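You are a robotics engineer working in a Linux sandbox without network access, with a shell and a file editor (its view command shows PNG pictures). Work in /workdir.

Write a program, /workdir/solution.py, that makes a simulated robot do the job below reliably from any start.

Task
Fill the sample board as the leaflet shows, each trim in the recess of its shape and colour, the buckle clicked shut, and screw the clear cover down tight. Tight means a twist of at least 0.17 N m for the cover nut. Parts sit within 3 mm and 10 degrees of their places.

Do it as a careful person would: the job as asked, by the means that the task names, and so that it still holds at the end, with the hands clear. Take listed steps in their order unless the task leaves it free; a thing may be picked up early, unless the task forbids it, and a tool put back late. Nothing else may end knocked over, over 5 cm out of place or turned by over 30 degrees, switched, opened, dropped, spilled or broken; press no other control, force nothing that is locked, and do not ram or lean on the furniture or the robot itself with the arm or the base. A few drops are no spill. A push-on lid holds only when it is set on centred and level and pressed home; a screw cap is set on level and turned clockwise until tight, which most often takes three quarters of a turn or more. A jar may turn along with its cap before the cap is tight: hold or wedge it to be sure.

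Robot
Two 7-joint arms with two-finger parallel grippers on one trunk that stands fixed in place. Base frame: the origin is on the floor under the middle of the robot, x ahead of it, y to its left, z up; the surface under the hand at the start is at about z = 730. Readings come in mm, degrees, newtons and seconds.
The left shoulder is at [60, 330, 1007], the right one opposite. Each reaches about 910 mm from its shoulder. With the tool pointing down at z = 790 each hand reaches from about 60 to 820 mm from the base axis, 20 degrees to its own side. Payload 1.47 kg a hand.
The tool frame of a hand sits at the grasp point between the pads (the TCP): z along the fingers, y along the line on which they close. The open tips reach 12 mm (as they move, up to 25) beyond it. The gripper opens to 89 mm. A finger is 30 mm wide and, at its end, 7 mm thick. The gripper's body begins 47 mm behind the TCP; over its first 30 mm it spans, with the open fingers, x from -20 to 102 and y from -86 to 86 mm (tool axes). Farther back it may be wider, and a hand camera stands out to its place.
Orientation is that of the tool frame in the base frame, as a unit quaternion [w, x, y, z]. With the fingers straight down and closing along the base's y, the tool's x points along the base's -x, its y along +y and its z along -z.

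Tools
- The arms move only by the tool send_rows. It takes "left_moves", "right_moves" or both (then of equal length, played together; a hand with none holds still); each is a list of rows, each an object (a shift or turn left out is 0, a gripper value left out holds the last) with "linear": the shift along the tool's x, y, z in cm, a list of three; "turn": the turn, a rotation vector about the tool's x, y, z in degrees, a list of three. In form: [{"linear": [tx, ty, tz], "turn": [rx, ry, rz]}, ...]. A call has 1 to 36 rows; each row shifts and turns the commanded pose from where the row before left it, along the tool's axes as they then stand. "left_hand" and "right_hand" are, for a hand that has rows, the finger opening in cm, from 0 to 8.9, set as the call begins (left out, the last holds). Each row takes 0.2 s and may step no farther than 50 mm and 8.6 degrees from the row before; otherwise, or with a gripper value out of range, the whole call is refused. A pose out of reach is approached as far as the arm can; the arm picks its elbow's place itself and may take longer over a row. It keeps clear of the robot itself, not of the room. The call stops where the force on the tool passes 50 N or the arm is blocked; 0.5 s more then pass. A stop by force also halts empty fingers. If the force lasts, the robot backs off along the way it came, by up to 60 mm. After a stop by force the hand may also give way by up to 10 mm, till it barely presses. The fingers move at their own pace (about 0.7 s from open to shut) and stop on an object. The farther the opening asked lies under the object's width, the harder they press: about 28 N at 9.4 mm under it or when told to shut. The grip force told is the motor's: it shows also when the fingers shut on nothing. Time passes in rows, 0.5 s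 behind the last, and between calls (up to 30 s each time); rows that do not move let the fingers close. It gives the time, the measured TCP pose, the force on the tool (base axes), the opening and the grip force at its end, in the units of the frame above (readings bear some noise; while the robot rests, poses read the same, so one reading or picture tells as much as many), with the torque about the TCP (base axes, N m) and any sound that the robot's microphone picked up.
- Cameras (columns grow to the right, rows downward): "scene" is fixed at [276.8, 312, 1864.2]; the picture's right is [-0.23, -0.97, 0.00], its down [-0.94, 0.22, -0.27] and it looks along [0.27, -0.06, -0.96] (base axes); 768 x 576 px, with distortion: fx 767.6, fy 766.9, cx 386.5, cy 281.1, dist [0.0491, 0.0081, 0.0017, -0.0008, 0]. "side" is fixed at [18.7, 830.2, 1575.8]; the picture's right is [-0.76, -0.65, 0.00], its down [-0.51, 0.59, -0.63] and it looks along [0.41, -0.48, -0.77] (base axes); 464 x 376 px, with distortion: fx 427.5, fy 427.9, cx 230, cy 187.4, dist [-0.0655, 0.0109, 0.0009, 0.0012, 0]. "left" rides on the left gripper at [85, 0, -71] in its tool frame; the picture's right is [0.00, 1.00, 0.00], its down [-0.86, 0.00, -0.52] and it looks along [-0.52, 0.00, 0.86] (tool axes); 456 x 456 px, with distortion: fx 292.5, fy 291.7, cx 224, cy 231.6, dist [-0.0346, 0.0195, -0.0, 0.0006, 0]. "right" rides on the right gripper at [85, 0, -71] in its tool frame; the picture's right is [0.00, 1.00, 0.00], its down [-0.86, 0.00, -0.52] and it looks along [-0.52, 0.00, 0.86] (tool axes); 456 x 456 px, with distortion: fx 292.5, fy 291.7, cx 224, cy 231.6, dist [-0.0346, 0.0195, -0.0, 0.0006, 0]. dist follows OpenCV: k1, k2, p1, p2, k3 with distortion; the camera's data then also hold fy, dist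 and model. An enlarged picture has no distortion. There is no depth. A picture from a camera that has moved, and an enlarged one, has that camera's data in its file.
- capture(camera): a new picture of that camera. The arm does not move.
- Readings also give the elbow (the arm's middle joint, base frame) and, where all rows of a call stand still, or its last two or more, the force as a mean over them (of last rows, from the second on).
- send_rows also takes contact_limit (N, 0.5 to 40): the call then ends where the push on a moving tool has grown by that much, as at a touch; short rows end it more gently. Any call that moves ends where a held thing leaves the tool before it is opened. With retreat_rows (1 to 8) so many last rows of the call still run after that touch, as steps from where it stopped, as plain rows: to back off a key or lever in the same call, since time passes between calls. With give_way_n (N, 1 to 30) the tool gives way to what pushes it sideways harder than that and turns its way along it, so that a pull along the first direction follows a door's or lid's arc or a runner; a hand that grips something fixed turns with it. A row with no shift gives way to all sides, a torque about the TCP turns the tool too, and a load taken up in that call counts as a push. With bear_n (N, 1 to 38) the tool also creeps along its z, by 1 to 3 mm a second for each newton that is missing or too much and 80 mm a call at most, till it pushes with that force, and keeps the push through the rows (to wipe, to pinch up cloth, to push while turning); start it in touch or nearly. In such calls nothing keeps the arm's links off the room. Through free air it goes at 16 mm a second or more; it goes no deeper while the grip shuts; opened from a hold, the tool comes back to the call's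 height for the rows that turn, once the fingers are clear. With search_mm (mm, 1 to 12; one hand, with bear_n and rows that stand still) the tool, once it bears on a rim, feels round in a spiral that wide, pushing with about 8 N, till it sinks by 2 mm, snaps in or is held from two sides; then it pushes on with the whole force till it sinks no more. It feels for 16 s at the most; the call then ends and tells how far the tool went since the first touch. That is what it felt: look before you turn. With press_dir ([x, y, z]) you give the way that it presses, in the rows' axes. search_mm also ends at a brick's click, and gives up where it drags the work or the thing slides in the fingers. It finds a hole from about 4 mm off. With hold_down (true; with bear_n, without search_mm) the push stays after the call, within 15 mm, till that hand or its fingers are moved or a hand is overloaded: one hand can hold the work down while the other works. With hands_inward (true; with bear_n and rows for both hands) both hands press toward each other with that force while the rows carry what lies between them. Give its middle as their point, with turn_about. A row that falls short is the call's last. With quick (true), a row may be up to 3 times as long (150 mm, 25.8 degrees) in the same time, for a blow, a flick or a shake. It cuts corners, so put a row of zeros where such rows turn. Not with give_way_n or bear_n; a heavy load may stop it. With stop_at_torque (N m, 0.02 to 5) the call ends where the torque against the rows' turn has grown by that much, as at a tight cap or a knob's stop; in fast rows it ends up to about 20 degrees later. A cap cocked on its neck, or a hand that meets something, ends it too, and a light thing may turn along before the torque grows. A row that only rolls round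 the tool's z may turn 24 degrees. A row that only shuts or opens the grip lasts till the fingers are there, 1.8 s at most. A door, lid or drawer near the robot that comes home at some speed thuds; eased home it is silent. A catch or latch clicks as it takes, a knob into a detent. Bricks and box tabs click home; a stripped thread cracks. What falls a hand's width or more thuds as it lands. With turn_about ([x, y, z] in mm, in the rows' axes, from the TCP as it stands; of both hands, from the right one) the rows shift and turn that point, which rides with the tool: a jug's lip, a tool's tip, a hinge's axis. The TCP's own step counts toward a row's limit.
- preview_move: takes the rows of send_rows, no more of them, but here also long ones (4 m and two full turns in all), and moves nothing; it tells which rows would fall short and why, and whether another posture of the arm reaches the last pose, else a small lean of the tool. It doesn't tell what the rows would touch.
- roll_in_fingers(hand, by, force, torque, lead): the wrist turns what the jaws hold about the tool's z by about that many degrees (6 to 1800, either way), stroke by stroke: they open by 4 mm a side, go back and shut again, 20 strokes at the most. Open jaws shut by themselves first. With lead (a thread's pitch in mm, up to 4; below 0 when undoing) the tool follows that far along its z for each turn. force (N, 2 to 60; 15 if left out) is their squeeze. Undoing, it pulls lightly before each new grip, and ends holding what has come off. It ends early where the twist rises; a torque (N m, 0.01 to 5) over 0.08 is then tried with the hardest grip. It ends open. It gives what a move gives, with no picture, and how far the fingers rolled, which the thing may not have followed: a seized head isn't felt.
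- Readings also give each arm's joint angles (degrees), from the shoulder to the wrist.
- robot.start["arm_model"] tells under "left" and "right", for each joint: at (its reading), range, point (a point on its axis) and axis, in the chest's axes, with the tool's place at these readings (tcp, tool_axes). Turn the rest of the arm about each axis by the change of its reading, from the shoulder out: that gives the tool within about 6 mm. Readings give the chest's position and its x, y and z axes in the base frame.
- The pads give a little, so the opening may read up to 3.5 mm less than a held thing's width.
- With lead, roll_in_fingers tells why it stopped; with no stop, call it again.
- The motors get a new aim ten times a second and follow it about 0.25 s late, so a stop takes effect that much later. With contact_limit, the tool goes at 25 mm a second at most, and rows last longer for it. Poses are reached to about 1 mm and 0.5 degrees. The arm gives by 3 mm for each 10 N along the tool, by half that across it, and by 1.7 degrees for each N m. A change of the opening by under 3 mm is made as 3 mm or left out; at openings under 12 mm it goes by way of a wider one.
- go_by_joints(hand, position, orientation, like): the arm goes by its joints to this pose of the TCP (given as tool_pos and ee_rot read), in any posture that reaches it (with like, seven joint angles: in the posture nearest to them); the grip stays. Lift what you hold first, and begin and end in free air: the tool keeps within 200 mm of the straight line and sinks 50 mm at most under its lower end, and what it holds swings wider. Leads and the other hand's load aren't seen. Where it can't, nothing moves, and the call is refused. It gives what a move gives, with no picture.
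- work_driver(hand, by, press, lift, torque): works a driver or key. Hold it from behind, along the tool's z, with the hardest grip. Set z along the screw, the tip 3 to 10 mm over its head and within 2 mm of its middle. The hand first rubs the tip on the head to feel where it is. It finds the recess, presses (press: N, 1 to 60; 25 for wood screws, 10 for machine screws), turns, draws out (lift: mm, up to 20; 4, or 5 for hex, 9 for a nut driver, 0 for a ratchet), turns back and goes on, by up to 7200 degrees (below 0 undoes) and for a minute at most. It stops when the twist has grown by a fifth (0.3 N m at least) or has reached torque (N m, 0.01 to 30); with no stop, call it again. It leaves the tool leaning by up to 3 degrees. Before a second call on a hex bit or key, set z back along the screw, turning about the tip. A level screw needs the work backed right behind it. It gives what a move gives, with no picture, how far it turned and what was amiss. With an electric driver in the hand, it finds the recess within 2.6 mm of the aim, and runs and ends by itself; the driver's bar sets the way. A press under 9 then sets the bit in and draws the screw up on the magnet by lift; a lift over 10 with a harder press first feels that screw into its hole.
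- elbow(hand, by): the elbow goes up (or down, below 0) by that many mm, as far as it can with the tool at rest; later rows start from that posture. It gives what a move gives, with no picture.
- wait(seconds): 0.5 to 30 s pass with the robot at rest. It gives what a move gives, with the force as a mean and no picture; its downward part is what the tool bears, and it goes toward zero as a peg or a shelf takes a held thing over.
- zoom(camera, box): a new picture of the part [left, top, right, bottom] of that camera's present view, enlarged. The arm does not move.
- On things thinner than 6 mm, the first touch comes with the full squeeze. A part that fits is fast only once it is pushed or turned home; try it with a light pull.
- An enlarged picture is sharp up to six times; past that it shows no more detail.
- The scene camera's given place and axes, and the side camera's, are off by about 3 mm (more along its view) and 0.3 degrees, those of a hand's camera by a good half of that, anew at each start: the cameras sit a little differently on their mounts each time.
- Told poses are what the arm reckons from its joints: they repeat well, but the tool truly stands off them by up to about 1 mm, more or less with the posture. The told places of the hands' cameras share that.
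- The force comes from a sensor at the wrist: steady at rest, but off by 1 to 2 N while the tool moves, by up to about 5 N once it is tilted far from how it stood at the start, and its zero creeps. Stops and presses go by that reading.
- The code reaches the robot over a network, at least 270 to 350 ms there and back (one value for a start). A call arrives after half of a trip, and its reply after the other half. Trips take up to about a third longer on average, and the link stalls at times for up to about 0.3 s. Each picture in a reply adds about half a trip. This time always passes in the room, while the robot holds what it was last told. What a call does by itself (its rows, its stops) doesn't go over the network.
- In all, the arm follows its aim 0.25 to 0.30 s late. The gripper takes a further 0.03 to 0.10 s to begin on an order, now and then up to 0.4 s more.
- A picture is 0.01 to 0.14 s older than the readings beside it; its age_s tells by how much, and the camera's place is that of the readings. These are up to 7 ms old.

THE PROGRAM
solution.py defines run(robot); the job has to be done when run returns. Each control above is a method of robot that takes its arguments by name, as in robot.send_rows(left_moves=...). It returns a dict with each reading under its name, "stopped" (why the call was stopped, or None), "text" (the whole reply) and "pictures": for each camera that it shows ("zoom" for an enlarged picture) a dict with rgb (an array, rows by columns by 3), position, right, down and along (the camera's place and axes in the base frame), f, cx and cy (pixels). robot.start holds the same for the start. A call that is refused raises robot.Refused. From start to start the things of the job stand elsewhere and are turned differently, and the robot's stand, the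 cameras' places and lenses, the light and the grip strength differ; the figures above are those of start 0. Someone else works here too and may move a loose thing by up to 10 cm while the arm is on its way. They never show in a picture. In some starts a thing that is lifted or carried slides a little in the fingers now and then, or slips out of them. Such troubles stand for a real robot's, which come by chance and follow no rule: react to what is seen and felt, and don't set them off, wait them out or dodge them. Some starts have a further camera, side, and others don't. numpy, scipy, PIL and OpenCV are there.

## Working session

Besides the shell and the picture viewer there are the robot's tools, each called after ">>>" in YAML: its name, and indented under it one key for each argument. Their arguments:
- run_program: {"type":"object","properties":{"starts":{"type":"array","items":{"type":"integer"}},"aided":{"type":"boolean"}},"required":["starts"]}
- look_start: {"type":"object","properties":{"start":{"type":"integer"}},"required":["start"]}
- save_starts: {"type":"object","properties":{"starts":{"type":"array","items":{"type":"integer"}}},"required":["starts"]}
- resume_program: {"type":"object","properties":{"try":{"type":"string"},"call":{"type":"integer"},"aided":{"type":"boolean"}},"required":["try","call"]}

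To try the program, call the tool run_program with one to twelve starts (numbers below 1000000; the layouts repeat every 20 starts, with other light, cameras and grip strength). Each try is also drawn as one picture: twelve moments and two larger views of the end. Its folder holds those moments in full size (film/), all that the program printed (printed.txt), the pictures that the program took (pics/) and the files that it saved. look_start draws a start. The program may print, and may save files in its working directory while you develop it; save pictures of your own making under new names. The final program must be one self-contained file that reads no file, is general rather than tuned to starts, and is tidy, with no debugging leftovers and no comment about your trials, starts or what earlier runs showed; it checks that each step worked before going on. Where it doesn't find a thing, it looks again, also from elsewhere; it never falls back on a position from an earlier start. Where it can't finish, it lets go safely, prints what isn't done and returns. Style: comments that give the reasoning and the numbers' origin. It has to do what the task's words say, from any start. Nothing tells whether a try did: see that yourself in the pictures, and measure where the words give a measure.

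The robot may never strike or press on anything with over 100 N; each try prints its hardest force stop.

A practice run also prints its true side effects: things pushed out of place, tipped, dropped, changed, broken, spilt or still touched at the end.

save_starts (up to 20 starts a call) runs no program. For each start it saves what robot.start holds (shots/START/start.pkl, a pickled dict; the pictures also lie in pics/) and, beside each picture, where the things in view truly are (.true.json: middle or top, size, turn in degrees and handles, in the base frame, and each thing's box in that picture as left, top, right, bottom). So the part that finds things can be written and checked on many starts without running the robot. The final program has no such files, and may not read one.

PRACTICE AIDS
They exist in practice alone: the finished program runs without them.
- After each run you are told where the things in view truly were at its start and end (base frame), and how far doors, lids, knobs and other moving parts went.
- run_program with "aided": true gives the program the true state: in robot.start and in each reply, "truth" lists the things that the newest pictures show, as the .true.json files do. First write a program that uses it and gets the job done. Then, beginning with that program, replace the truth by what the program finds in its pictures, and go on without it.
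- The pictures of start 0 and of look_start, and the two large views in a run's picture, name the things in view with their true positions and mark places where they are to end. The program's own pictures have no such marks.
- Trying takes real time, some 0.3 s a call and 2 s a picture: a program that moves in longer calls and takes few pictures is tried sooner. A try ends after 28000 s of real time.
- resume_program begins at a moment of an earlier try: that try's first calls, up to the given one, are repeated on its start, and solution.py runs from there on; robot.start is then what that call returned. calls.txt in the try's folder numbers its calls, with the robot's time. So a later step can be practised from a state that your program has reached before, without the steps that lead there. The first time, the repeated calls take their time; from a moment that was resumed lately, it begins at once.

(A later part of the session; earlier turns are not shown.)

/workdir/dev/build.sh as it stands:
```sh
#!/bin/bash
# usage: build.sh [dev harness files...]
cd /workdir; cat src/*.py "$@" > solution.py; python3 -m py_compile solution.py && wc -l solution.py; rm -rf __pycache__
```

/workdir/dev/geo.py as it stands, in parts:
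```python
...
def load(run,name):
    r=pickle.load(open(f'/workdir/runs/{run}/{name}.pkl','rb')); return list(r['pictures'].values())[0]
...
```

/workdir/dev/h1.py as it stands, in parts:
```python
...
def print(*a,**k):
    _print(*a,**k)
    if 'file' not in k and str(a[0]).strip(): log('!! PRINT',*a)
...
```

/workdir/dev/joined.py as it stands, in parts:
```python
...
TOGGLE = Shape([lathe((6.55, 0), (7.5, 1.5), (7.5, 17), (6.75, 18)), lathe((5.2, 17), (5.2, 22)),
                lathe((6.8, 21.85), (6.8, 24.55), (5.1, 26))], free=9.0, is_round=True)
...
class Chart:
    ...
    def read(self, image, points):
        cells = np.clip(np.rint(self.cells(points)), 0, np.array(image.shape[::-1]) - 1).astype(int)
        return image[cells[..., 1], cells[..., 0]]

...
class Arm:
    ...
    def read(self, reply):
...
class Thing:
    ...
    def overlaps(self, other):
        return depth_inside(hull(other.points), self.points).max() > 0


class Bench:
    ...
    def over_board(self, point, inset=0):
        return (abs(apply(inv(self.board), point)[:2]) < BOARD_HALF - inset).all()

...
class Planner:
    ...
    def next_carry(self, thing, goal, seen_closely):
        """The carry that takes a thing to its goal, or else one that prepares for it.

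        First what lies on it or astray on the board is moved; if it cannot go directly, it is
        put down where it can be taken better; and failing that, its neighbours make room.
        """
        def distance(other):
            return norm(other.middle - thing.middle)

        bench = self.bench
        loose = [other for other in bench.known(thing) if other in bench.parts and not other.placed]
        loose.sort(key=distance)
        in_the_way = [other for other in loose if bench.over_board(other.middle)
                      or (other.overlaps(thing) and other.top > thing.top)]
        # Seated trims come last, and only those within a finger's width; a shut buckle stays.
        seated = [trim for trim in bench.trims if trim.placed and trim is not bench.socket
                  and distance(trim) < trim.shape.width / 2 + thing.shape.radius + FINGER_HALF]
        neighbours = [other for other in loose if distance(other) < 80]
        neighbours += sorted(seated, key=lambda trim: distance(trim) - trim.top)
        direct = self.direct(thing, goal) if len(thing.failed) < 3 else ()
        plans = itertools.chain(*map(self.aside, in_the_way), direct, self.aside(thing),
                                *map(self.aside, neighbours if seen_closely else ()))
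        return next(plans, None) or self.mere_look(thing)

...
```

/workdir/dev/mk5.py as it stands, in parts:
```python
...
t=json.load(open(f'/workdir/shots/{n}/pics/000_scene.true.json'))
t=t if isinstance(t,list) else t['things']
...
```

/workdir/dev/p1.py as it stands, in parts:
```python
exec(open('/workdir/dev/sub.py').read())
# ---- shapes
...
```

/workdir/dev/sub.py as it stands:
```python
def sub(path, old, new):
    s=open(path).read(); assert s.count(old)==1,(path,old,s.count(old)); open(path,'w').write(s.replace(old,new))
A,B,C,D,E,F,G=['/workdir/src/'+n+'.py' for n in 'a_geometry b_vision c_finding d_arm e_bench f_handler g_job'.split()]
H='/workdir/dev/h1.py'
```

View /workdir/dev/v2.png

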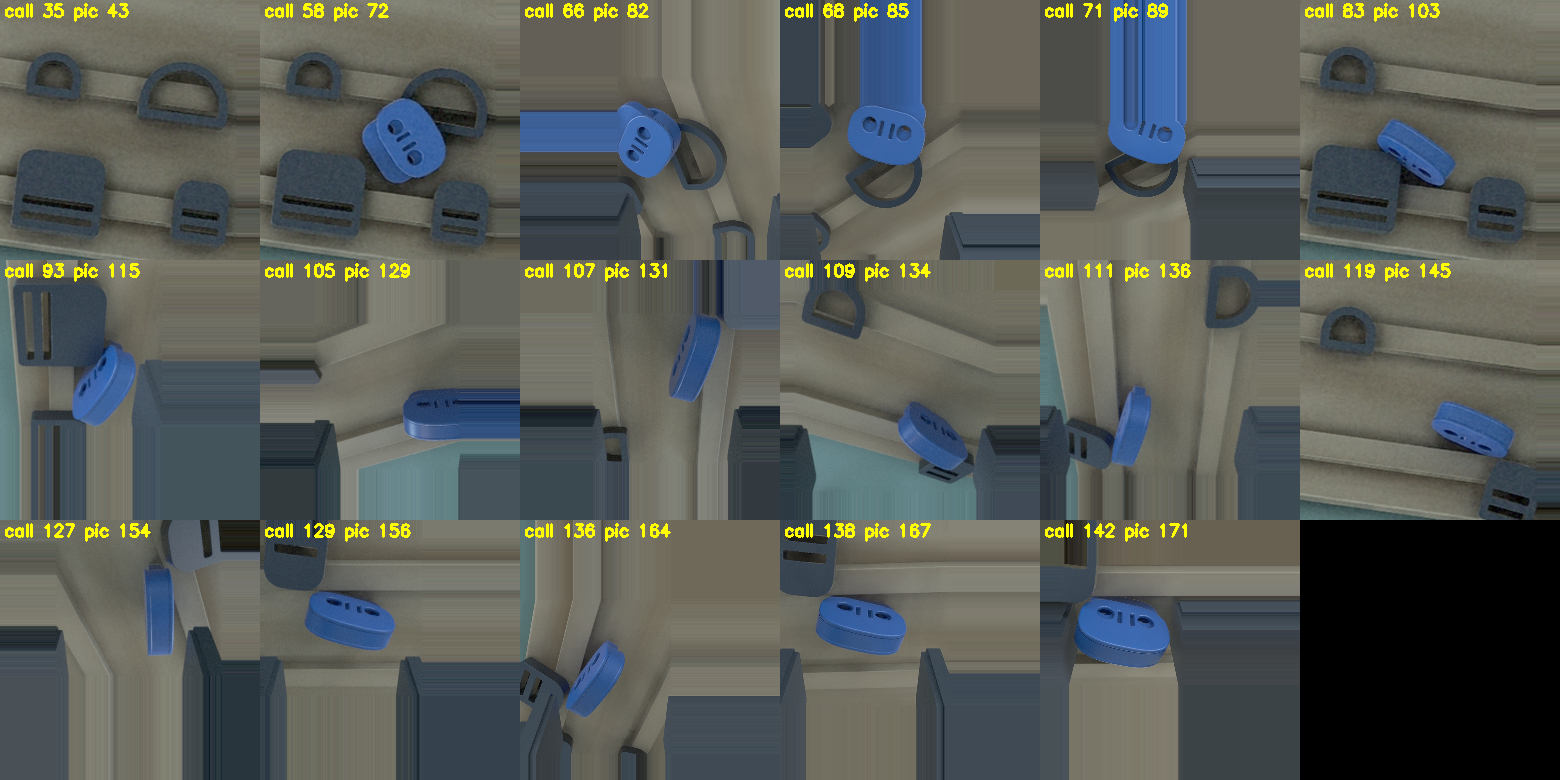

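View /workdir/dev/v.png

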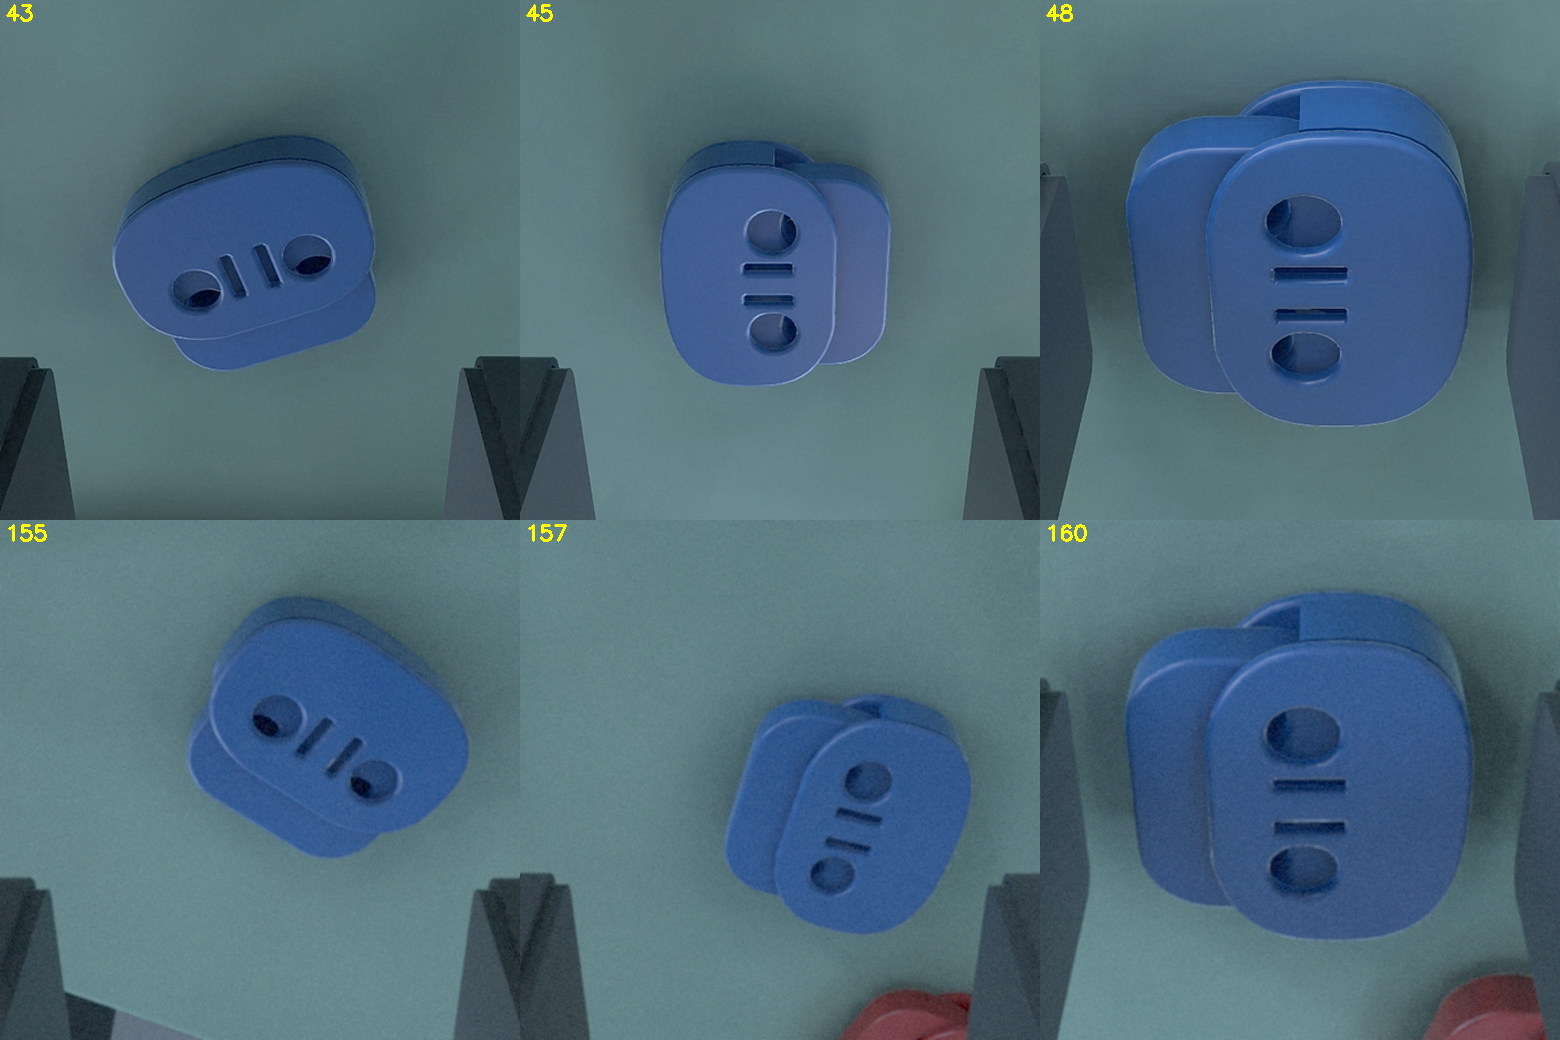

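```bash
cd /workdir && python3 dev/ends.py 092; awk '$1>560 && $1<800 {printf "%s:%s:%s ", $1,int($2),substr($4,1,1)} END{print ""}' runs/092_start190/calls.txt | fold -w 200; python3 - <<'EOF'
import glob,os,json,numpy as np
run='092_start190'
F=sorted(glob.glob(f'/workdir/runs/{run}/pics/*_zoom.json'),key=lambda f:int(os.path.basename(f).split('_')[0]))
Z=[int(l.split()[0]) for l in open(f'/workdir/runs/{run}/calls.txt') if l.split()[-1]=='zoom']
last=None
for f,z in zip(F,Z):
    if 560<z<790:
        j=json.load(open(f)); p=np.round(j['position']).astype(int).tolist()
        if p!=last: print(z,os.path.basename(f)[:4],p,np.round(j['along'],2).tolist(),end=' | ')
        last=p
EOF
```

```text
561:1283:z 562:1285:s 563:1287:s 564:1295:s 565:1300:s 566:1301:z 567:1301:z 568:1303:s 569:1306:s 570:1307:s 571:1309:s 572:1309:z 573:1313:s 574:1313:z 575:1320:s 576:1323:g 577:1326:g 578:1328:g 57
9:1332:s 580:1333:z 581:1336:s 582:1337:z 583:1346:s 584:1349:s 585:1349:z 586:1351:s 587:1352:s 588:1361:s 589:1363:s 590:1365:s 591:1367:s 592:1369:s 593:1370:s 594:1375:s 595:1377:g 596:1380:g 597:
1383:g 598:1387:s 599:1387:z 600:1391:s 601:1391:z 602:1398:s 603:1401:s 604:1401:z 605:1403:s 606:1404:s 607:1413:s 608:1418:s 609:1418:z 610:1419:z 611:1421:s 612:1422:s 613:1424:s 614:1425:s 615:14
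27:s 616:1428:s 617:1429:s 618:1431:s 619:1432:s 620:1434:s 621:1435:s 622:1437:s 623:1438:s 624:1440:s 625:1441:s 626:1443:s 627:1444:s 628:1445:s 629:1446:z 630:1450:s 631:1450:z 632:1459:s 633:1459
:z 634:1463:s 635:1463:z 636:1478:s 637:1478:z 638:1482:s 639:1482:z 640:1485:s 641:1488:s 642:1488:z 643:1489:s 644:1491:s 645:1498:s 646:1500:s 647:1503:s 648:1504:s 649:1506:s 650:1511:s 651:1511:z
 652:1515:s 653:1516:z 654:1519:s 655:1521:s 656:1522:s 657:1523:z 658:1524:s 659:1526:s 660:1531:s 661:1536:s 662:1539:s 663:1541:s 664:1546:s 665:1548:g 666:1548:z 667:1549:z 668:1549:z 669:1550:z 6
70:1550:z 671:1551:z 672:1552:z 673:1552:z 674:1553:z 675:1557:g 676:1560:g 677:1563:s 678:1564:z 679:1568:s 680:1568:z 681:1571:s 682:1573:s 683:1574:z 684:1575:s 685:1577:s 686:1581:s 687:1582:s 688
:1585:s 689:1586:s 690:1587:s 691:1589:s 692:1593:s 693:1594:z 694:1598:s 695:1598:z 696:1604:s 697:1607:s 698:1607:z 699:1609:s 700:1610:s 701:1617:s 702:1617:z 703:1618:z 704:1620:s 705:1623:s 706:1
624:s 707:1626:s 708:1626:z 709:1630:s 710:1630:z 711:1638:s 712:1640:g 713:1642:g 714:1644:g 715:1647:s 716:1648:z 717:1652:s 718:1652:z 719:1655:s 720:1657:s 721:1657:z 722:1659:s 723:1661:s 724:166
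7:s 725:1669:s 726:1671:s 727:1673:s 728:1674:s 729:1679:s 730:1681:g 731:1684:g 732:1687:g 733:1691:s 734:1691:z 735:1696:s 736:1696:z 737:1702:s 738:1704:s 739:1705:s 740:1705:z 741:1707:s 742:1709:
s 743:1715:s 744:1715:z 745:1716:z 746:1718:s 747:1722:s 748:1724:s 749:1725:s 750:1731:s 751:1733:s 752:1736:s 753:1737:s 754:1739:s 755:1739:z 756:1743:s 757:1743:z 758:1746:s 759:1749:s 760:1750:s 
761:1751:s 762:1753:s 763:1755:s 764:1756:s 765:1757:s 766:1759:s 767:1759:z 768:1763:s 769:1763:z 770:1767:s 771:1768:z 772:1771:s 773:1772:z 774:1775:s 775:1775:z 776:1776:z 777:1777:z 778:1777:z 77
9:1784:s 780:1784:z 781:1785:z 782:1786:z 783:1786:z 784:1792:s 785:1792:z 786:1796:s 787:1796:z 788:1800:s 789:1800:z 790:1801:z 791:1801:z 792:1802:z 793:1808:s 794:1809:z 795:1809:z 796:1810:z 797:
1810:z 798:1815:s 799:1816:z 
561 615_ [285, -214, 834] [0.43, -0.29, -0.86] | 566 620_ [366, 290, 864] [0.25, -0.45, -0.85] | 572 626_ [365, 289, 891] [0.26, -0.45, -0.86] | 574 628_ [461, 281, 891] [-0.33, -0.4, -0.86] | 580 634_ [742, -152, 879] [-0.47, -0.22, -0.86] | 582 637_ [725, -247, 880] [-0.36, 0.37, -0.86] | 585 640_ [605, -128, 835] [0.37, -0.36, -0.86] | 599 654_ [328, -262, 879] [0.11, 0.51, -0.86] | 601 656_ [417, -224, 879] [-0.44, 0.27, -0.86] | 604 659_ [261, -180, 834] [0.52, -0.0, -0.85] | 609 665_ [366, 328, 864] [0.26, -0.45, -0.86] | 610 666_ [366, 328, 865] [0.26, -0.45, -0.86] | 629 685_ [353, 350, 878] [0.36, -0.63, -0.69] | 631 687_ [449, 343, 893] [-0.23, -0.59, -0.78] | 633 689_ [448, 180, 888] [-0.24, 0.45, -0.86] | 635 691_ [351, 191, 888] [0.35, 0.38, -0.86] | 637 693_ [484, 283, 888] [-0.46, -0.23, -0.86] | 639 695_ [399, 330, 888] [0.05, -0.51, -0.86] | 642 699_ [398, 330, 843] [0.06, -0.51, -0.86] | 651 708_ [372, 174, 870] [-0.47, -0.28, -0.84] |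 653 710_ [289, 225, 864] [0.03, -0.59, -0.8] | 657 714_ [290, 220, 820] [0.03, -0.59, -0.8] | 666 723_ [138, 9, 1877] [0.24, 0.03, -0.97] | 678 735_ [372, 124, 870] [-0.47, -0.28, -0.84] | 680 738_ [289, 175, 865] [0.04, -0.59, -0.81] | 683 741_ [290, 170, 820] [0.03, -0.59, -0.81] | 693 751_ [335, 45, 879] [-0.24, 0.45, -0.86] | 695 753_ [238, 57, 879] [0.35, 0.39, -0.85] | 698 756_ [370, 82, 834] [-0.47, 0.21, -0.86] | 702 760_ [334, 211, 863] [0.45, 0.26, -0.86] | 708 766_ [334, 212, 892] [0.44, 0.25, -0.86] | 710 768_ [422, 171, 891] [-0.09, 0.5, -0.86] | 716 774_ [652, -203, 883] [-0.49, -0.18, -0.85] | 718 777_ [572, -148, 884] [0.0, -0.52, -0.85] | 721 780_ [574, -147, 838] [0.0, -0.52, -0.85] | 734 793_ [324, -282, 871] [0.01, 0.52, -0.86] | 736 795_ [405, -227, 872] [-0.48, 0.19, -0.86] | 740 799_ [406, -228, 825] [-0.48, 0.19, -0.86] | 744 803_ [406, 129, 858] [0.0, -0.52, -0.85] | 755 814_ [414, 8, 888] [-0.04, 0.51, -0.86] | 757 817_ [489, 70, 888] [-0.5, 0.14, -0.86] | 767 827_ [492, 91, 887] [-0.52, 0.01, -0.86] | 769 829_ [436, 13, 887] [-0.17, 0.48, -0.86] | 771 831_ [478, 62, 887] [-0.43, 0.28, -0.86] | 773 833_ [474, 158, 887] [-0.41, -0.31, -0.86] | 775 835_ [500, 226, 990] [-0.21, -0.47, -0.86] | 776 836_ [500, 227, 990] [-0.21, -0.47, -0.86] | 780 840_ [431, 72, 990] [0.21, 0.47, -0.86] | 785 845_ [478, 62, 888] [-0.44, 0.28, -0.86] | 787 847_ [474, 159, 888] [-0.41, -0.32, -0.86] | 789 849_ [499, 226, 990] [-0.21, -0.47, -0.86] | 
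```

View /workdir/dev/v.png

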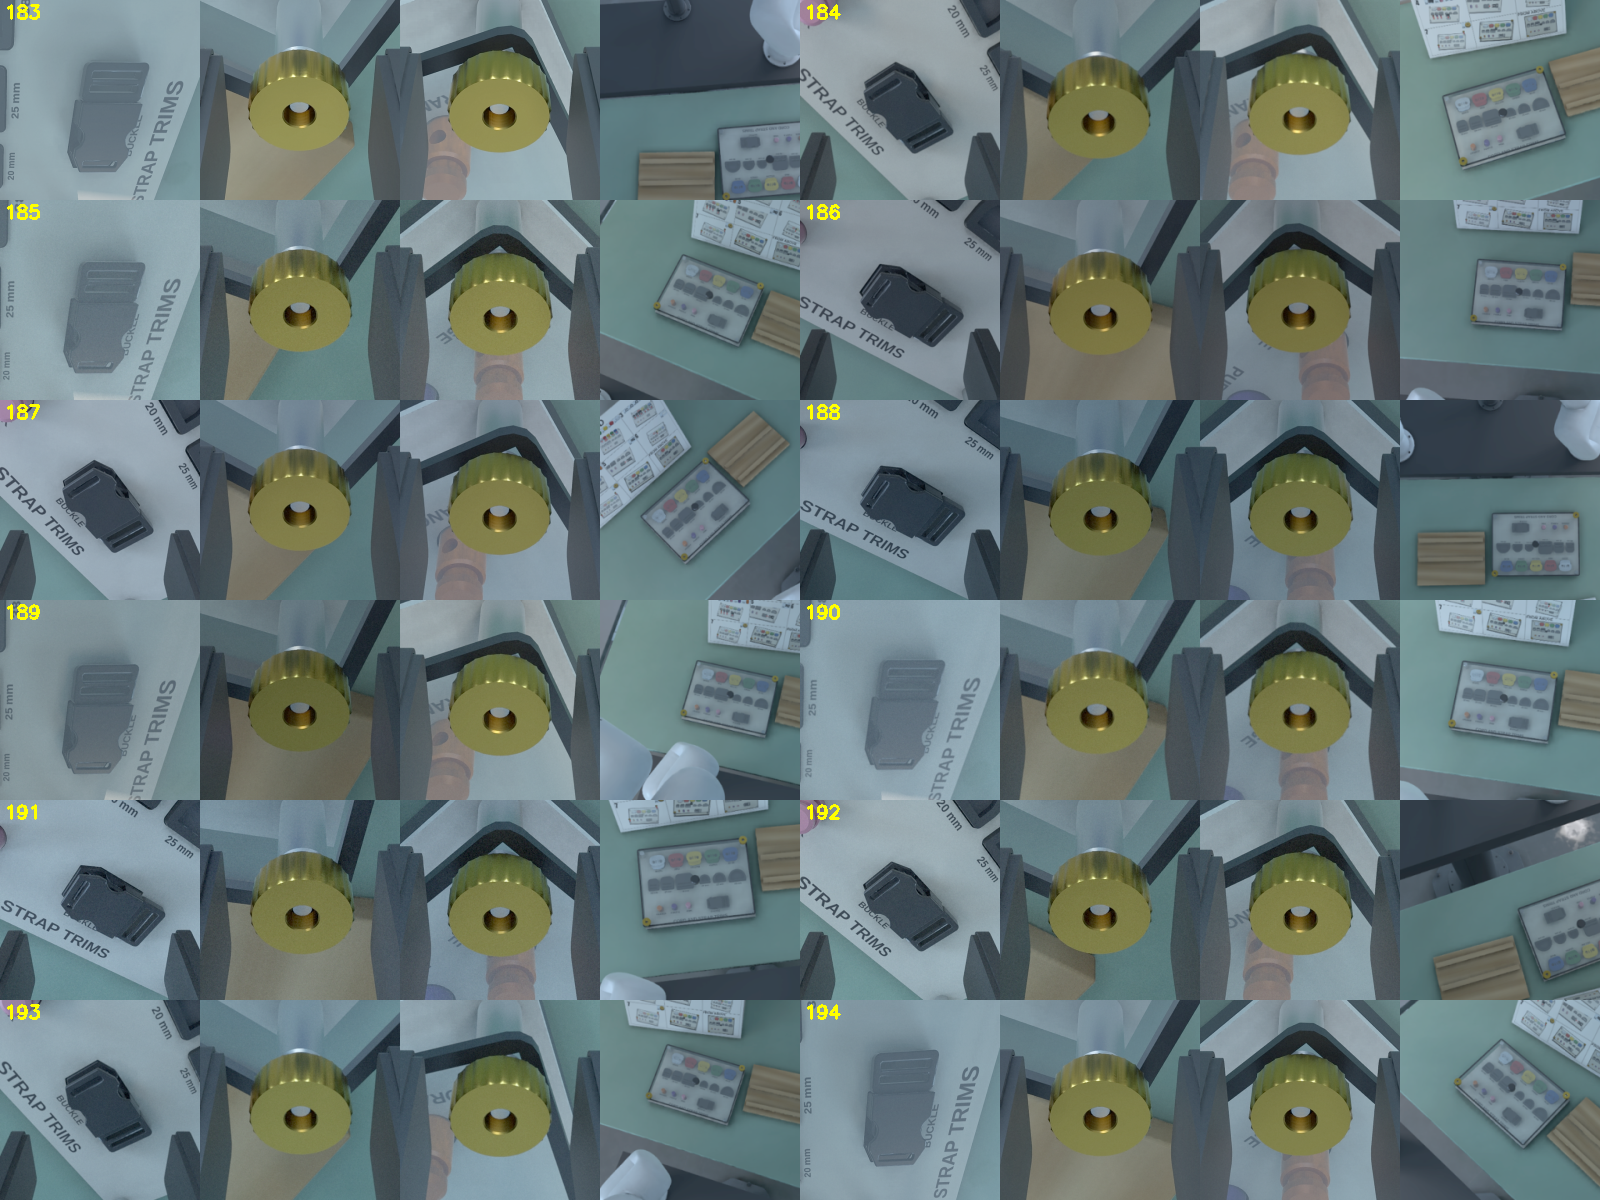

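```bash
cd /workdir && cat dev/mk5.py dev/e5.py dev/e7.py; grep -n -B2 -A32 "^class Shape" src/a_geometry.py; grep -n "overlaps" src/*.py; grep -n -A8 "^def depth_inside" src/a_geometry.py
```

```text
import pickle,sys,json,numpy as np
n=sys.argv[1]
s=pickle.load(open(f'/workdir/shots/{n}/start.pkl','rb'))
t=json.load(open(f'/workdir/shots/{n}/pics/000_scene.true.json'))
t=t if isinstance(t,list) else t['things']
c=[x for x in t if 'cover' in x['name']][0]
print('MODEL=',json.loads(json.dumps(s['arm_model'],default=lambda a:np.asarray(a).tolist())))
print('COVER_AT=',(c['centre'][0],c['centre'][1],0,c['yaw']))

# practice: resume at the end of a finished try
class Resumed:
    def __init__(s,robot):
        s.r=robot; s.Refused=robot.Refused
        if robot.start['left_tool_pos'][2]<900: robot.send_rows(left_moves=[{'linear':[0,0,-2]}]*11)
        st=dict(robot.send_rows(left_moves=[{}],right_moves=[{}],left_hand=8.9,right_hand=8.9)); st['pictures']={}
        for c in ('scene','side','left','right'):
            try: st['pictures'][c]=robot.capture(camera=c)['pictures'][c]
            except robot.Refused: pass
        st['arm_model']=MODEL; s.start=st
    def __getattr__(s,k): return getattr(s.r,k)
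def as_finished(job):
    b=job.bench; job.get_ready(); job.survey()
    for t in job.steps: t.placed=t.done=True
    b.move_board(b.board); b.cover_came_from=level(*COVER_AT)
_run=run
def run(robot): _run(Resumed(robot))
TRIES=6
def prepare(job):
    as_finished(job); job.measure_board(); job.look_through_cover()
    work=job.work
    def more():
        work()
        if all(t.done for t in job.steps):
            b=job.bench; t=Thing('x',NUT,'yellow',None); t.pose=b.board@shift(158,40,0); job.widen_gap(t); job.survey(); job.measure_board(); job.look_through_cover()
    job.work=more
143-# ---------------------------------------------------------------- the things
144-
145:class Shape:
146-    """A thing's form, standing on z = 0 and turned as it goes on the board.
147-
148-    solids  corner points of the convex pieces that it is made of
149-    marks   closed lines that show as edges, on its underside (z = 0) or on upward faces
150-    free    how much of its foot the finger tips leave free
151-    handle  how far from its middle, along x, the fingers take it
152-    """
153-
154-    def __init__(self, solids, marks=(), free=0.0, handle=0.0, is_round=False):
155-        self.solids, self.marks, self.free, self.round = list(solids), list(marks), free, is_round
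156-        self.rests = (0, 90, 180) if is_round else (0,)     # upright, lying, on its head
157-        self.points = np.vstack(self.solids)
158-        self.length, self.width, _ = np.ptp(self.points, axis=0)
159-        self.height = self.points[:, 2].max()
160-        self.middle = np.array([0, 0, self.height / 2])
161-        self.handle = self.middle + (handle, 0, 0)
162-        self.radius = norm(self.points - self.middle, axis=1).max()
163-
164-    def at(self, pose):
165-        return [apply(pose, solid) for solid in self.solids]
166-
167-    def resting(self, x, y, floor, yaw, rest=0):
168-        """Its pose when it rests on a floor with its middle over x, y."""
169-        pose = turn(z=yaw) @ turn(y=rest) @ shift(*-self.middle)
170-        return shift(x, y, floor - apply(pose, self.points)[:, 2].min()) @ pose
171-
172-    @cached_property
173-    def skin(self):
174-        """Points spread over its surface."""
175-        corners = np.vstack([solid[ConvexHull(solid).simplices] for solid in self.solids])
176-        points = np.linspace(corners, np.roll(corners, 1, 1), 13)[:-1].reshape(-1, 3)
177-        return points[np.unique(np.rint(points * (1, 1, 1.5)), axis=0, return_index=True)[1]]
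src/e_bench.py:51:    def overlaps(self, other):
src/e_bench.py:207:                    and part.overlaps(under)):
src/e_bench.py:379:                      or (other.overlaps(thing) and other.top > thing.top)]
134:def depth_inside(polygon, points):
135-    """How far points lie inside a convex polygon as hull() gives it; negative outside."""
136-    sides = np.roll(polygon, -1, 0) - polygon
137-    long_enough = norm(sides, axis=1) > 1e-3
138-    sides, corners = sides[long_enough], polygon[long_enough]
139-    inward = np.c_[-sides[:, 1], sides[:, 0]] / norm(sides, axis=1)[:, None]
140-    return (points[..., :2] @ inward.T - (corners * inward).sum(1)).min(-1)
141-
142-
```

>>> save_starts:
  starts: [183,184,185,186,187,188,189,190,191,192,193,194]

```text
shots/183: start.pkl, pics/000_scene.true.json, pics/000_right.true.json, pics/000_left.true.json, pics/000_side.true.json
shots/184: start.pkl, pics/000_scene.true.json, pics/000_right.true.json, pics/000_left.true.json, pics/000_side.true.json
shots/185: start.pkl, pics/000_scene.true.json, pics/000_right.true.json, pics/000_left.true.json, pics/000_side.true.json
shots/186: start.pkl, pics/000_scene.true.json, pics/000_right.true.json, pics/000_left.true.json, pics/000_side.true.json
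shots/187: start.pkl, pics/000_scene.true.json, pics/000_right.true.json, pics/000_left.true.json, pics/000_side.true.json
shots/188: start.pkl, pics/000_scene.true.json, pics/000_right.true.json, pics/000_left.true.json, pics/000_side.true.json
shots/189: start.pkl, pics/000_scene.true.json, pics/000_right.true.json, pics/000_left.true.json, pics/000_side.true.json
shots/190: start.pkl, pics/000_scene.true.json, pics/000_right.true.json, pics/000_left.true.json, pics/000_side.true.json
shots/191: start.pkl, pics/000_scene.true.json, pics/000_right.true.json, pics/000_left.true.json, pics/000_side.true.json
shots/192: start.pkl, pics/000_scene.true.json, pics/000_right.true.json, pics/000_left.true.json, pics/000_side.true.json
shots/193: start.pkl, pics/000_scene.true.json, pics/000_right.true.json, pics/000_left.true.json, pics/000_side.true.json
shots/194: start.pkl, pics/000_scene.true.json, pics/000_right.true.json, pics/000_left.true.json, pics/000_side.true.json
```

```bash
cd /workdir && python3 - <<'EOF'
exec(open('dev/sub.py').read())
sub(E,'''            return norm(other.middle - thing.middle)

''','''            return norm(other.middle - thing.middle)

        def lies_on_it(other):
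            """From afar it does not show which of two flat parts is the upper one."""
            higher = other.top > thing.top and (seen_closely or other.shape is TOGGLE)
            return higher and other.overlaps(thing)

''')
sub(E,'''        in_the_way = [other for other in loose if bench.over_board(other.middle)
                      or (other.overlaps(thing) and other.top > thing.top)]
''','''        in_the_way = [part for part in loose if bench.over_board(part.middle) or lies_on_it(part)]
''')
EOF
python3 dev/mk5.py 190 > dev/model.py
cat > dev/e8.py <<'EOF'
def prepare(job):
    keep=('blue rope lock','38 mm strap ring')
    job.steps={t:v for t,v in job.steps.items() if t.name in keep}
EOF
dev/build.sh dev/h1.py dev/model.py dev/e5.py dev/e8.py; awk 'length>100' src/*.py
```

```text
2655 solution.py
```

>>> resume_program:
  try: "092_start190"
  call: 53

```text
start 190: the program ran to its end; ended at 361 s after 120 calls; force stops 0; side effects: none; picture: runs/094_start190/film.png
truly, at the start (base frame, mm): sample rope lock middle [298.0, 98.0, 736.0], turned -44.0 degrees; sample rope lock middle [331.0, -97.0, 736.0], turned -115.0 degrees; sample rope lock middle [358.0, -363.0, 736.0], turned -9.0 degrees; sample rope lock middle [448.0, -324.0, 736.0], turned 16.0 degrees; sample rope lock middle [665.0, -94.0, 736.0], turned -70.0 degrees; narrow ladder buckle middle [445.0, -150.0, 753.0], turned -90.0 degrees; medium ladder buckle middle [445.0, -210.0, 753.0], turned -90.0 degrees; wide ladder buckle middle [445.0, -75.0, 753.0], turned -90.0 degrees; narrow strap ring middle [510.0, -65.0, 752.0], turned -90.0 degrees; medium strap ring middle [510.0, -210.0, 752.0], turned -90.0 degrees; wide strap ring middle [510.0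, -135.0, 752.0], turned -90.0 degrees; barrel toggle middle [666.0, -185.0, 743.0], turned 121.0 degrees; barrel toggle middle [652.0, -250.0, 743.0], turned -88.0 degrees; barrel toggle middle [308.0, 45.0, 743.0], turned 113.0 degrees; buckle socket middle [264.0, -200.0, 737.0], turned -3.0 degrees; board cover middle [436.0, 491.0, 742.0], turned -23.0 degrees
truly, at the end (base frame, mm): sample rope lock middle [298.0, 98.0, 736.0], turned -44.0 degrees; sample rope lock middle [331.0, -97.0, 736.0], turned -115.0 degrees; sample rope lock middle [358.0, -363.0, 736.0], turned -9.0 degrees; sample rope lock middle [448.0, -324.0, 736.0], turned 16.0 degrees; sample rope lock middle [539.0, 50.0, 748.0], turned -90.0 degrees; narrow ladder buckle middle [445.0, -150.0, 753.0], turned -90.0 degrees; medium ladder buckle middle [445.0, -210.0, 753.0], turned -90.0 degrees; wide ladder buckle middle [445.0, -75.0, 753.0], turned -90.0 degrees; narrow strap ring middle [510.0, -65.0, 752.0], turned -90.0 degrees; medium strap ring middle [510.0, -210.0, 752.0], turned -90.0 degrees; wide strap ring middle [477.0, 39.0, 745.0], turned -90.0 degrees; barrel toggle middle [666.0, -185.0, 743.0], turned 121.0 degrees; barrel toggle middle [652.0, -250.0, 743.0], turned -88.0 degrees; barrel toggle middle [308.0, 45.0, 743.0], turned 113.0 degrees; buckle socket middle [264.0, -200.0, 737.0], turned -3.0 degrees; board cover middle [436.0, 491.0, 742.0], turned -23.0 degrees
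```

```bash
cd /workdir && dev/build.sh; cut -c1-200 runs/093_start190/log.txt
```

```text
2531 solution.pycut: runs/093_start190/log.txt: No such file or directory
```

```bash
cd /workdir && cut -c1-200 runs/094_start190/log.txt; for r in 183 186 192 194; do echo $r; python3 - <<EOF
import glob,os,json
Z=[l.split() for l in open('/workdir/runs/092_start$r/calls.txt')]
k=[int(z[0]) for i,z in enumerate(Z[:-9]) if all(y[-1]=='zoom' for y in Z[i:i+9]) and Z[i-1][-1]=='go_by_joints']
print(k)
EOF
done
```

```text
   2     0 cal left 0.9 [-0.24  1.5  -3.05]
   5   132 cal right 0.97 [ 3.08  1.26 -3.35]
  15   135 recheck lost [] board False
  15   135 survey [465.59 148.98   0.  ] yaw -90.1 tilt 0.0 missing [] sup [0.81, 0.88, 0.75, 0.73] view 5
  18   158 set out left [-24. 444. 320. 180.   0.   0.] [ 22.  -7.   2. 111.   0.  76.  -0.]
  28   171 board [465.15 149.21   0.83] yaw -89.9 tilt 0.0 sup [0.93, 0.89, 0.93] view 7
  28   171 true up [-0.19  0.04  0.03]
  39   184 recheck lost [] board True
  39   184 survey [465.38 149.26   0.  ] yaw -89.9 tilt 0.0 missing [] sup [0.79, 0.85, 0.77, 0.75] view 8
  41   208 set out left [-48. 539. 320. 180.  -0.  -0.] [46. 12.  3. 88. -0. 80.  0.]
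  45   216  locate blue rope lock [ 481.97 -116.94   17.33] yaw -141.3 tilt 20.1 moved [-1.83  0.69  4.99]  sup [0.11, 0.14, 0.44, 0.76] view 10
  49   230  take blue rope lock left rough polar [-47. 612.  45.  41.  20. -23.] gap 55 44.9 44.3 27.7 N held [11.02  0.32 25.53] F [1.  1.  0.5] sup [0.79] view 11
  53   240   lower [0.61 0.25 0.21] 0.3 F [-0.3  0.7  0.6]
  55   244  aside [ 345.36 -178.61    4.17] yaw -60.0 tilt 15.0
  59   251  locate blue rope lock [ 346.8  -177.49   -0.03] yaw -55.3 tilt 0.0 moved [ 1.27  2.94 -0.03]  sup [0.1, 0.19, 0.77, 0.77] view 13
  63   259  take blue rope lock left square polar [-61. 583.  28. 185.  -0.   0.] gap 49 37.3 36.8 28.0 N held [ 0.2   0.15 29.49] F [0.4 0.2 0.2] sup [0.83] view 14
  66   266   track [-0.35  0.01  0.38] 0.07 sup [0.71] view 15
  67   266   hold [-2.25 -0.03  0.77] [-0.07 -4.    0.3 ]  sup [0.71, 0.73, 0.81] view 16
  69   273   lower [-0.03  0.23  0.48] -0.0 F [0.7 0.5 0.1]
  74   280   track [ 0.01  0.37 -0.42] -0.17 sup [0.59] view 18
  74   280 !! NOT seated blue rope lock [2.29 0.68 0.95] yaw 0.1 tilt 5.6  sup [0.75, 0.75] view 18
  74   280 !! slide False
  74   280 !! slide False
  78   287  locate blue rope lock [539.39  47.39  13.47] yaw -90.0 tilt 5.6 moved [ 0.12 -0.03  0.56]  sup [0.11, 0.19, 0.7, 0.76] view 20
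  83   301  take blue rope lock left square polar [-30. 556.  40. 300.  -0.  -0.] gap 50 37.6 36.8 27.7 N held [-0.05 -0.15 27.35] F [0.8 0.4 0. ] sup [0.84] view 21
  86   304   track [0.01 0.98 0.7 ] 0.03 sup [0.86] view 22
  87   304   hold [-0.19  0.09 -0.02] [-0.58 -0.19  0.28]  sup [0.8] view 23
  89   310   lower [0.58 0.07 1.01] 0.1 F [0.4 0.5 0.6]
  94   317   track [-0.09 -0.47 -0.76] 0.11 sup [0.56] view 25
  94   317 SEATED blue rope lock [ 0.4   0.02 -0.91] yaw 0.1 tilt 2.1  sup [0.74, 0.74] view 25
  98   325  locate 38 mm strap ring [ 507.62 -135.43   18.41] yaw -92.2 tilt 0.0 moved [ 0.7   1.36 -0.59]  sup [0.19, 0.19, 0.71, 0.74] view 27
 102   332  take 38 mm strap ring left square polar [-46. 646.  45. 314.  -0.  -0.] gap 46 33.5 33.2 27.1 N held [ 0.62  0.   26.38] F [ 0.7  0.4 -0.1] sup [0.86] view 28
 105   337   track [-0.07  0.44  0.78] -0.07 sup [0.81] view 29
 106   337   hold [-0.35 -0.06 -0.02] [ 0.29 -0.48 -0.4 ]  sup [0.86] view 30
 108   343   lower [ 0.27 -0.31  0.66] -0.3 F [0.9 0.3 0.4]
 113   350   track [ 0.32 -0.45 -0.67] 0.07 sup [0.58] view 32
 113   350 SEATED 38 mm strap ring [ 0.05 -0.24 -0.4 ] yaw -0.3 tilt 0.6  sup [0.6, 0.6] view 32
 115   361 !! PRINT The board is filled and its cover is tight.
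 115   361 real 237 {'zoom': 38, 'go_by_joints': 14, 'send_rows': 90} cpu 36
183
[7, 31, 325, 624]
186
[7, 31, 121, 477]
192
[7, 31, 111, 128, 152, 433, 596]
194
[7, 31, 91, 333]
```

```bash
cd /workdir && dev/build.sh; grep -n -i -E "#.*\b(starts?|trials?|tried|earlier|runs?|practice|truth|debug|todo)\b" solution.py; grep -n -E "open\(|pickle|truth|imwrite" solution.py; python3 -m pyflakes solution.py 2>&1 | head; sed -n 1,40p solution.py; cp solution.py dev/solution_095.py; rm -rf dev/src_095; cp -r src dev/src_095; diff dev/solution_092.py solution.py
```

```text
2531 solution.py
1555:ROUGH_COST = 3  # the cheapest grasp is tried first; a plain square one costs 0
2263:        # until the prongs start to bend, 2.5 mm from home.
2483:        # From the thread's start it is six turns down to the cover; ten are allowed for.
python3.13: No module named pyflakes
"""Fill the sample board, click the buckle shut and screw the cover down.

The scene camera tells roughly where things lie.  Every grasp and every fit is then measured
with the camera of the hand that does it, by laying a model of the part over the edges in an
enlarged picture.  Each step checks its own result; after a setback the hands are emptied, the
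table is surveyed anew and the step is taken up from what is found.

The file builds up from geometry, the things' shapes and picture fitting, through the arms and
the map of the bench, to the job's steps at the end.

Lengths are in mm and angles in degrees.  A pose is a 4 x 4 matrix in the base frame's axes,
with z counted from the table top.  Sizes of things and of the fingers are measured in rectified
close-ups; the limits of rows, grips and forces come from the robot's description.
"""
import itertools
from collections import namedtuple
from contextlib import suppress
from copy import copy
from functools import cache, cached_property

import cv2
import numpy as np
from numpy.linalg import inv, norm
from scipy.spatial import ConvexHull
from scipy.spatial.transform import Rotation


class Setback(Exception):
    """A step did not work; it may be tried again."""


# ---------------------------------------------------------------- geometry

def shift(x=0.0, y=0.0, z=0.0):
    pose = np.eye(4)
    pose[:3, 3] = x, y, z
    return pose


def turn(x=0.0, y=0.0, z=0.0):
1659a1660,1664
>         def lies_on_it(other):
>             """From afar it does not show which of two flat parts is the upper one."""
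>             higher = other.top > thing.top and (seen_closely or other.shape is TOGGLE)
>             return higher and other.overlaps(thing)
> 
1663,1664c1668
<         in_the_way = [other for other in loose if bench.over_board(other.middle)
<                       or (other.overlaps(thing) and other.top > thing.top)]
---
>         in_the_way = [part for part in loose if bench.over_board(part.middle) or lies_on_it(part)]
```

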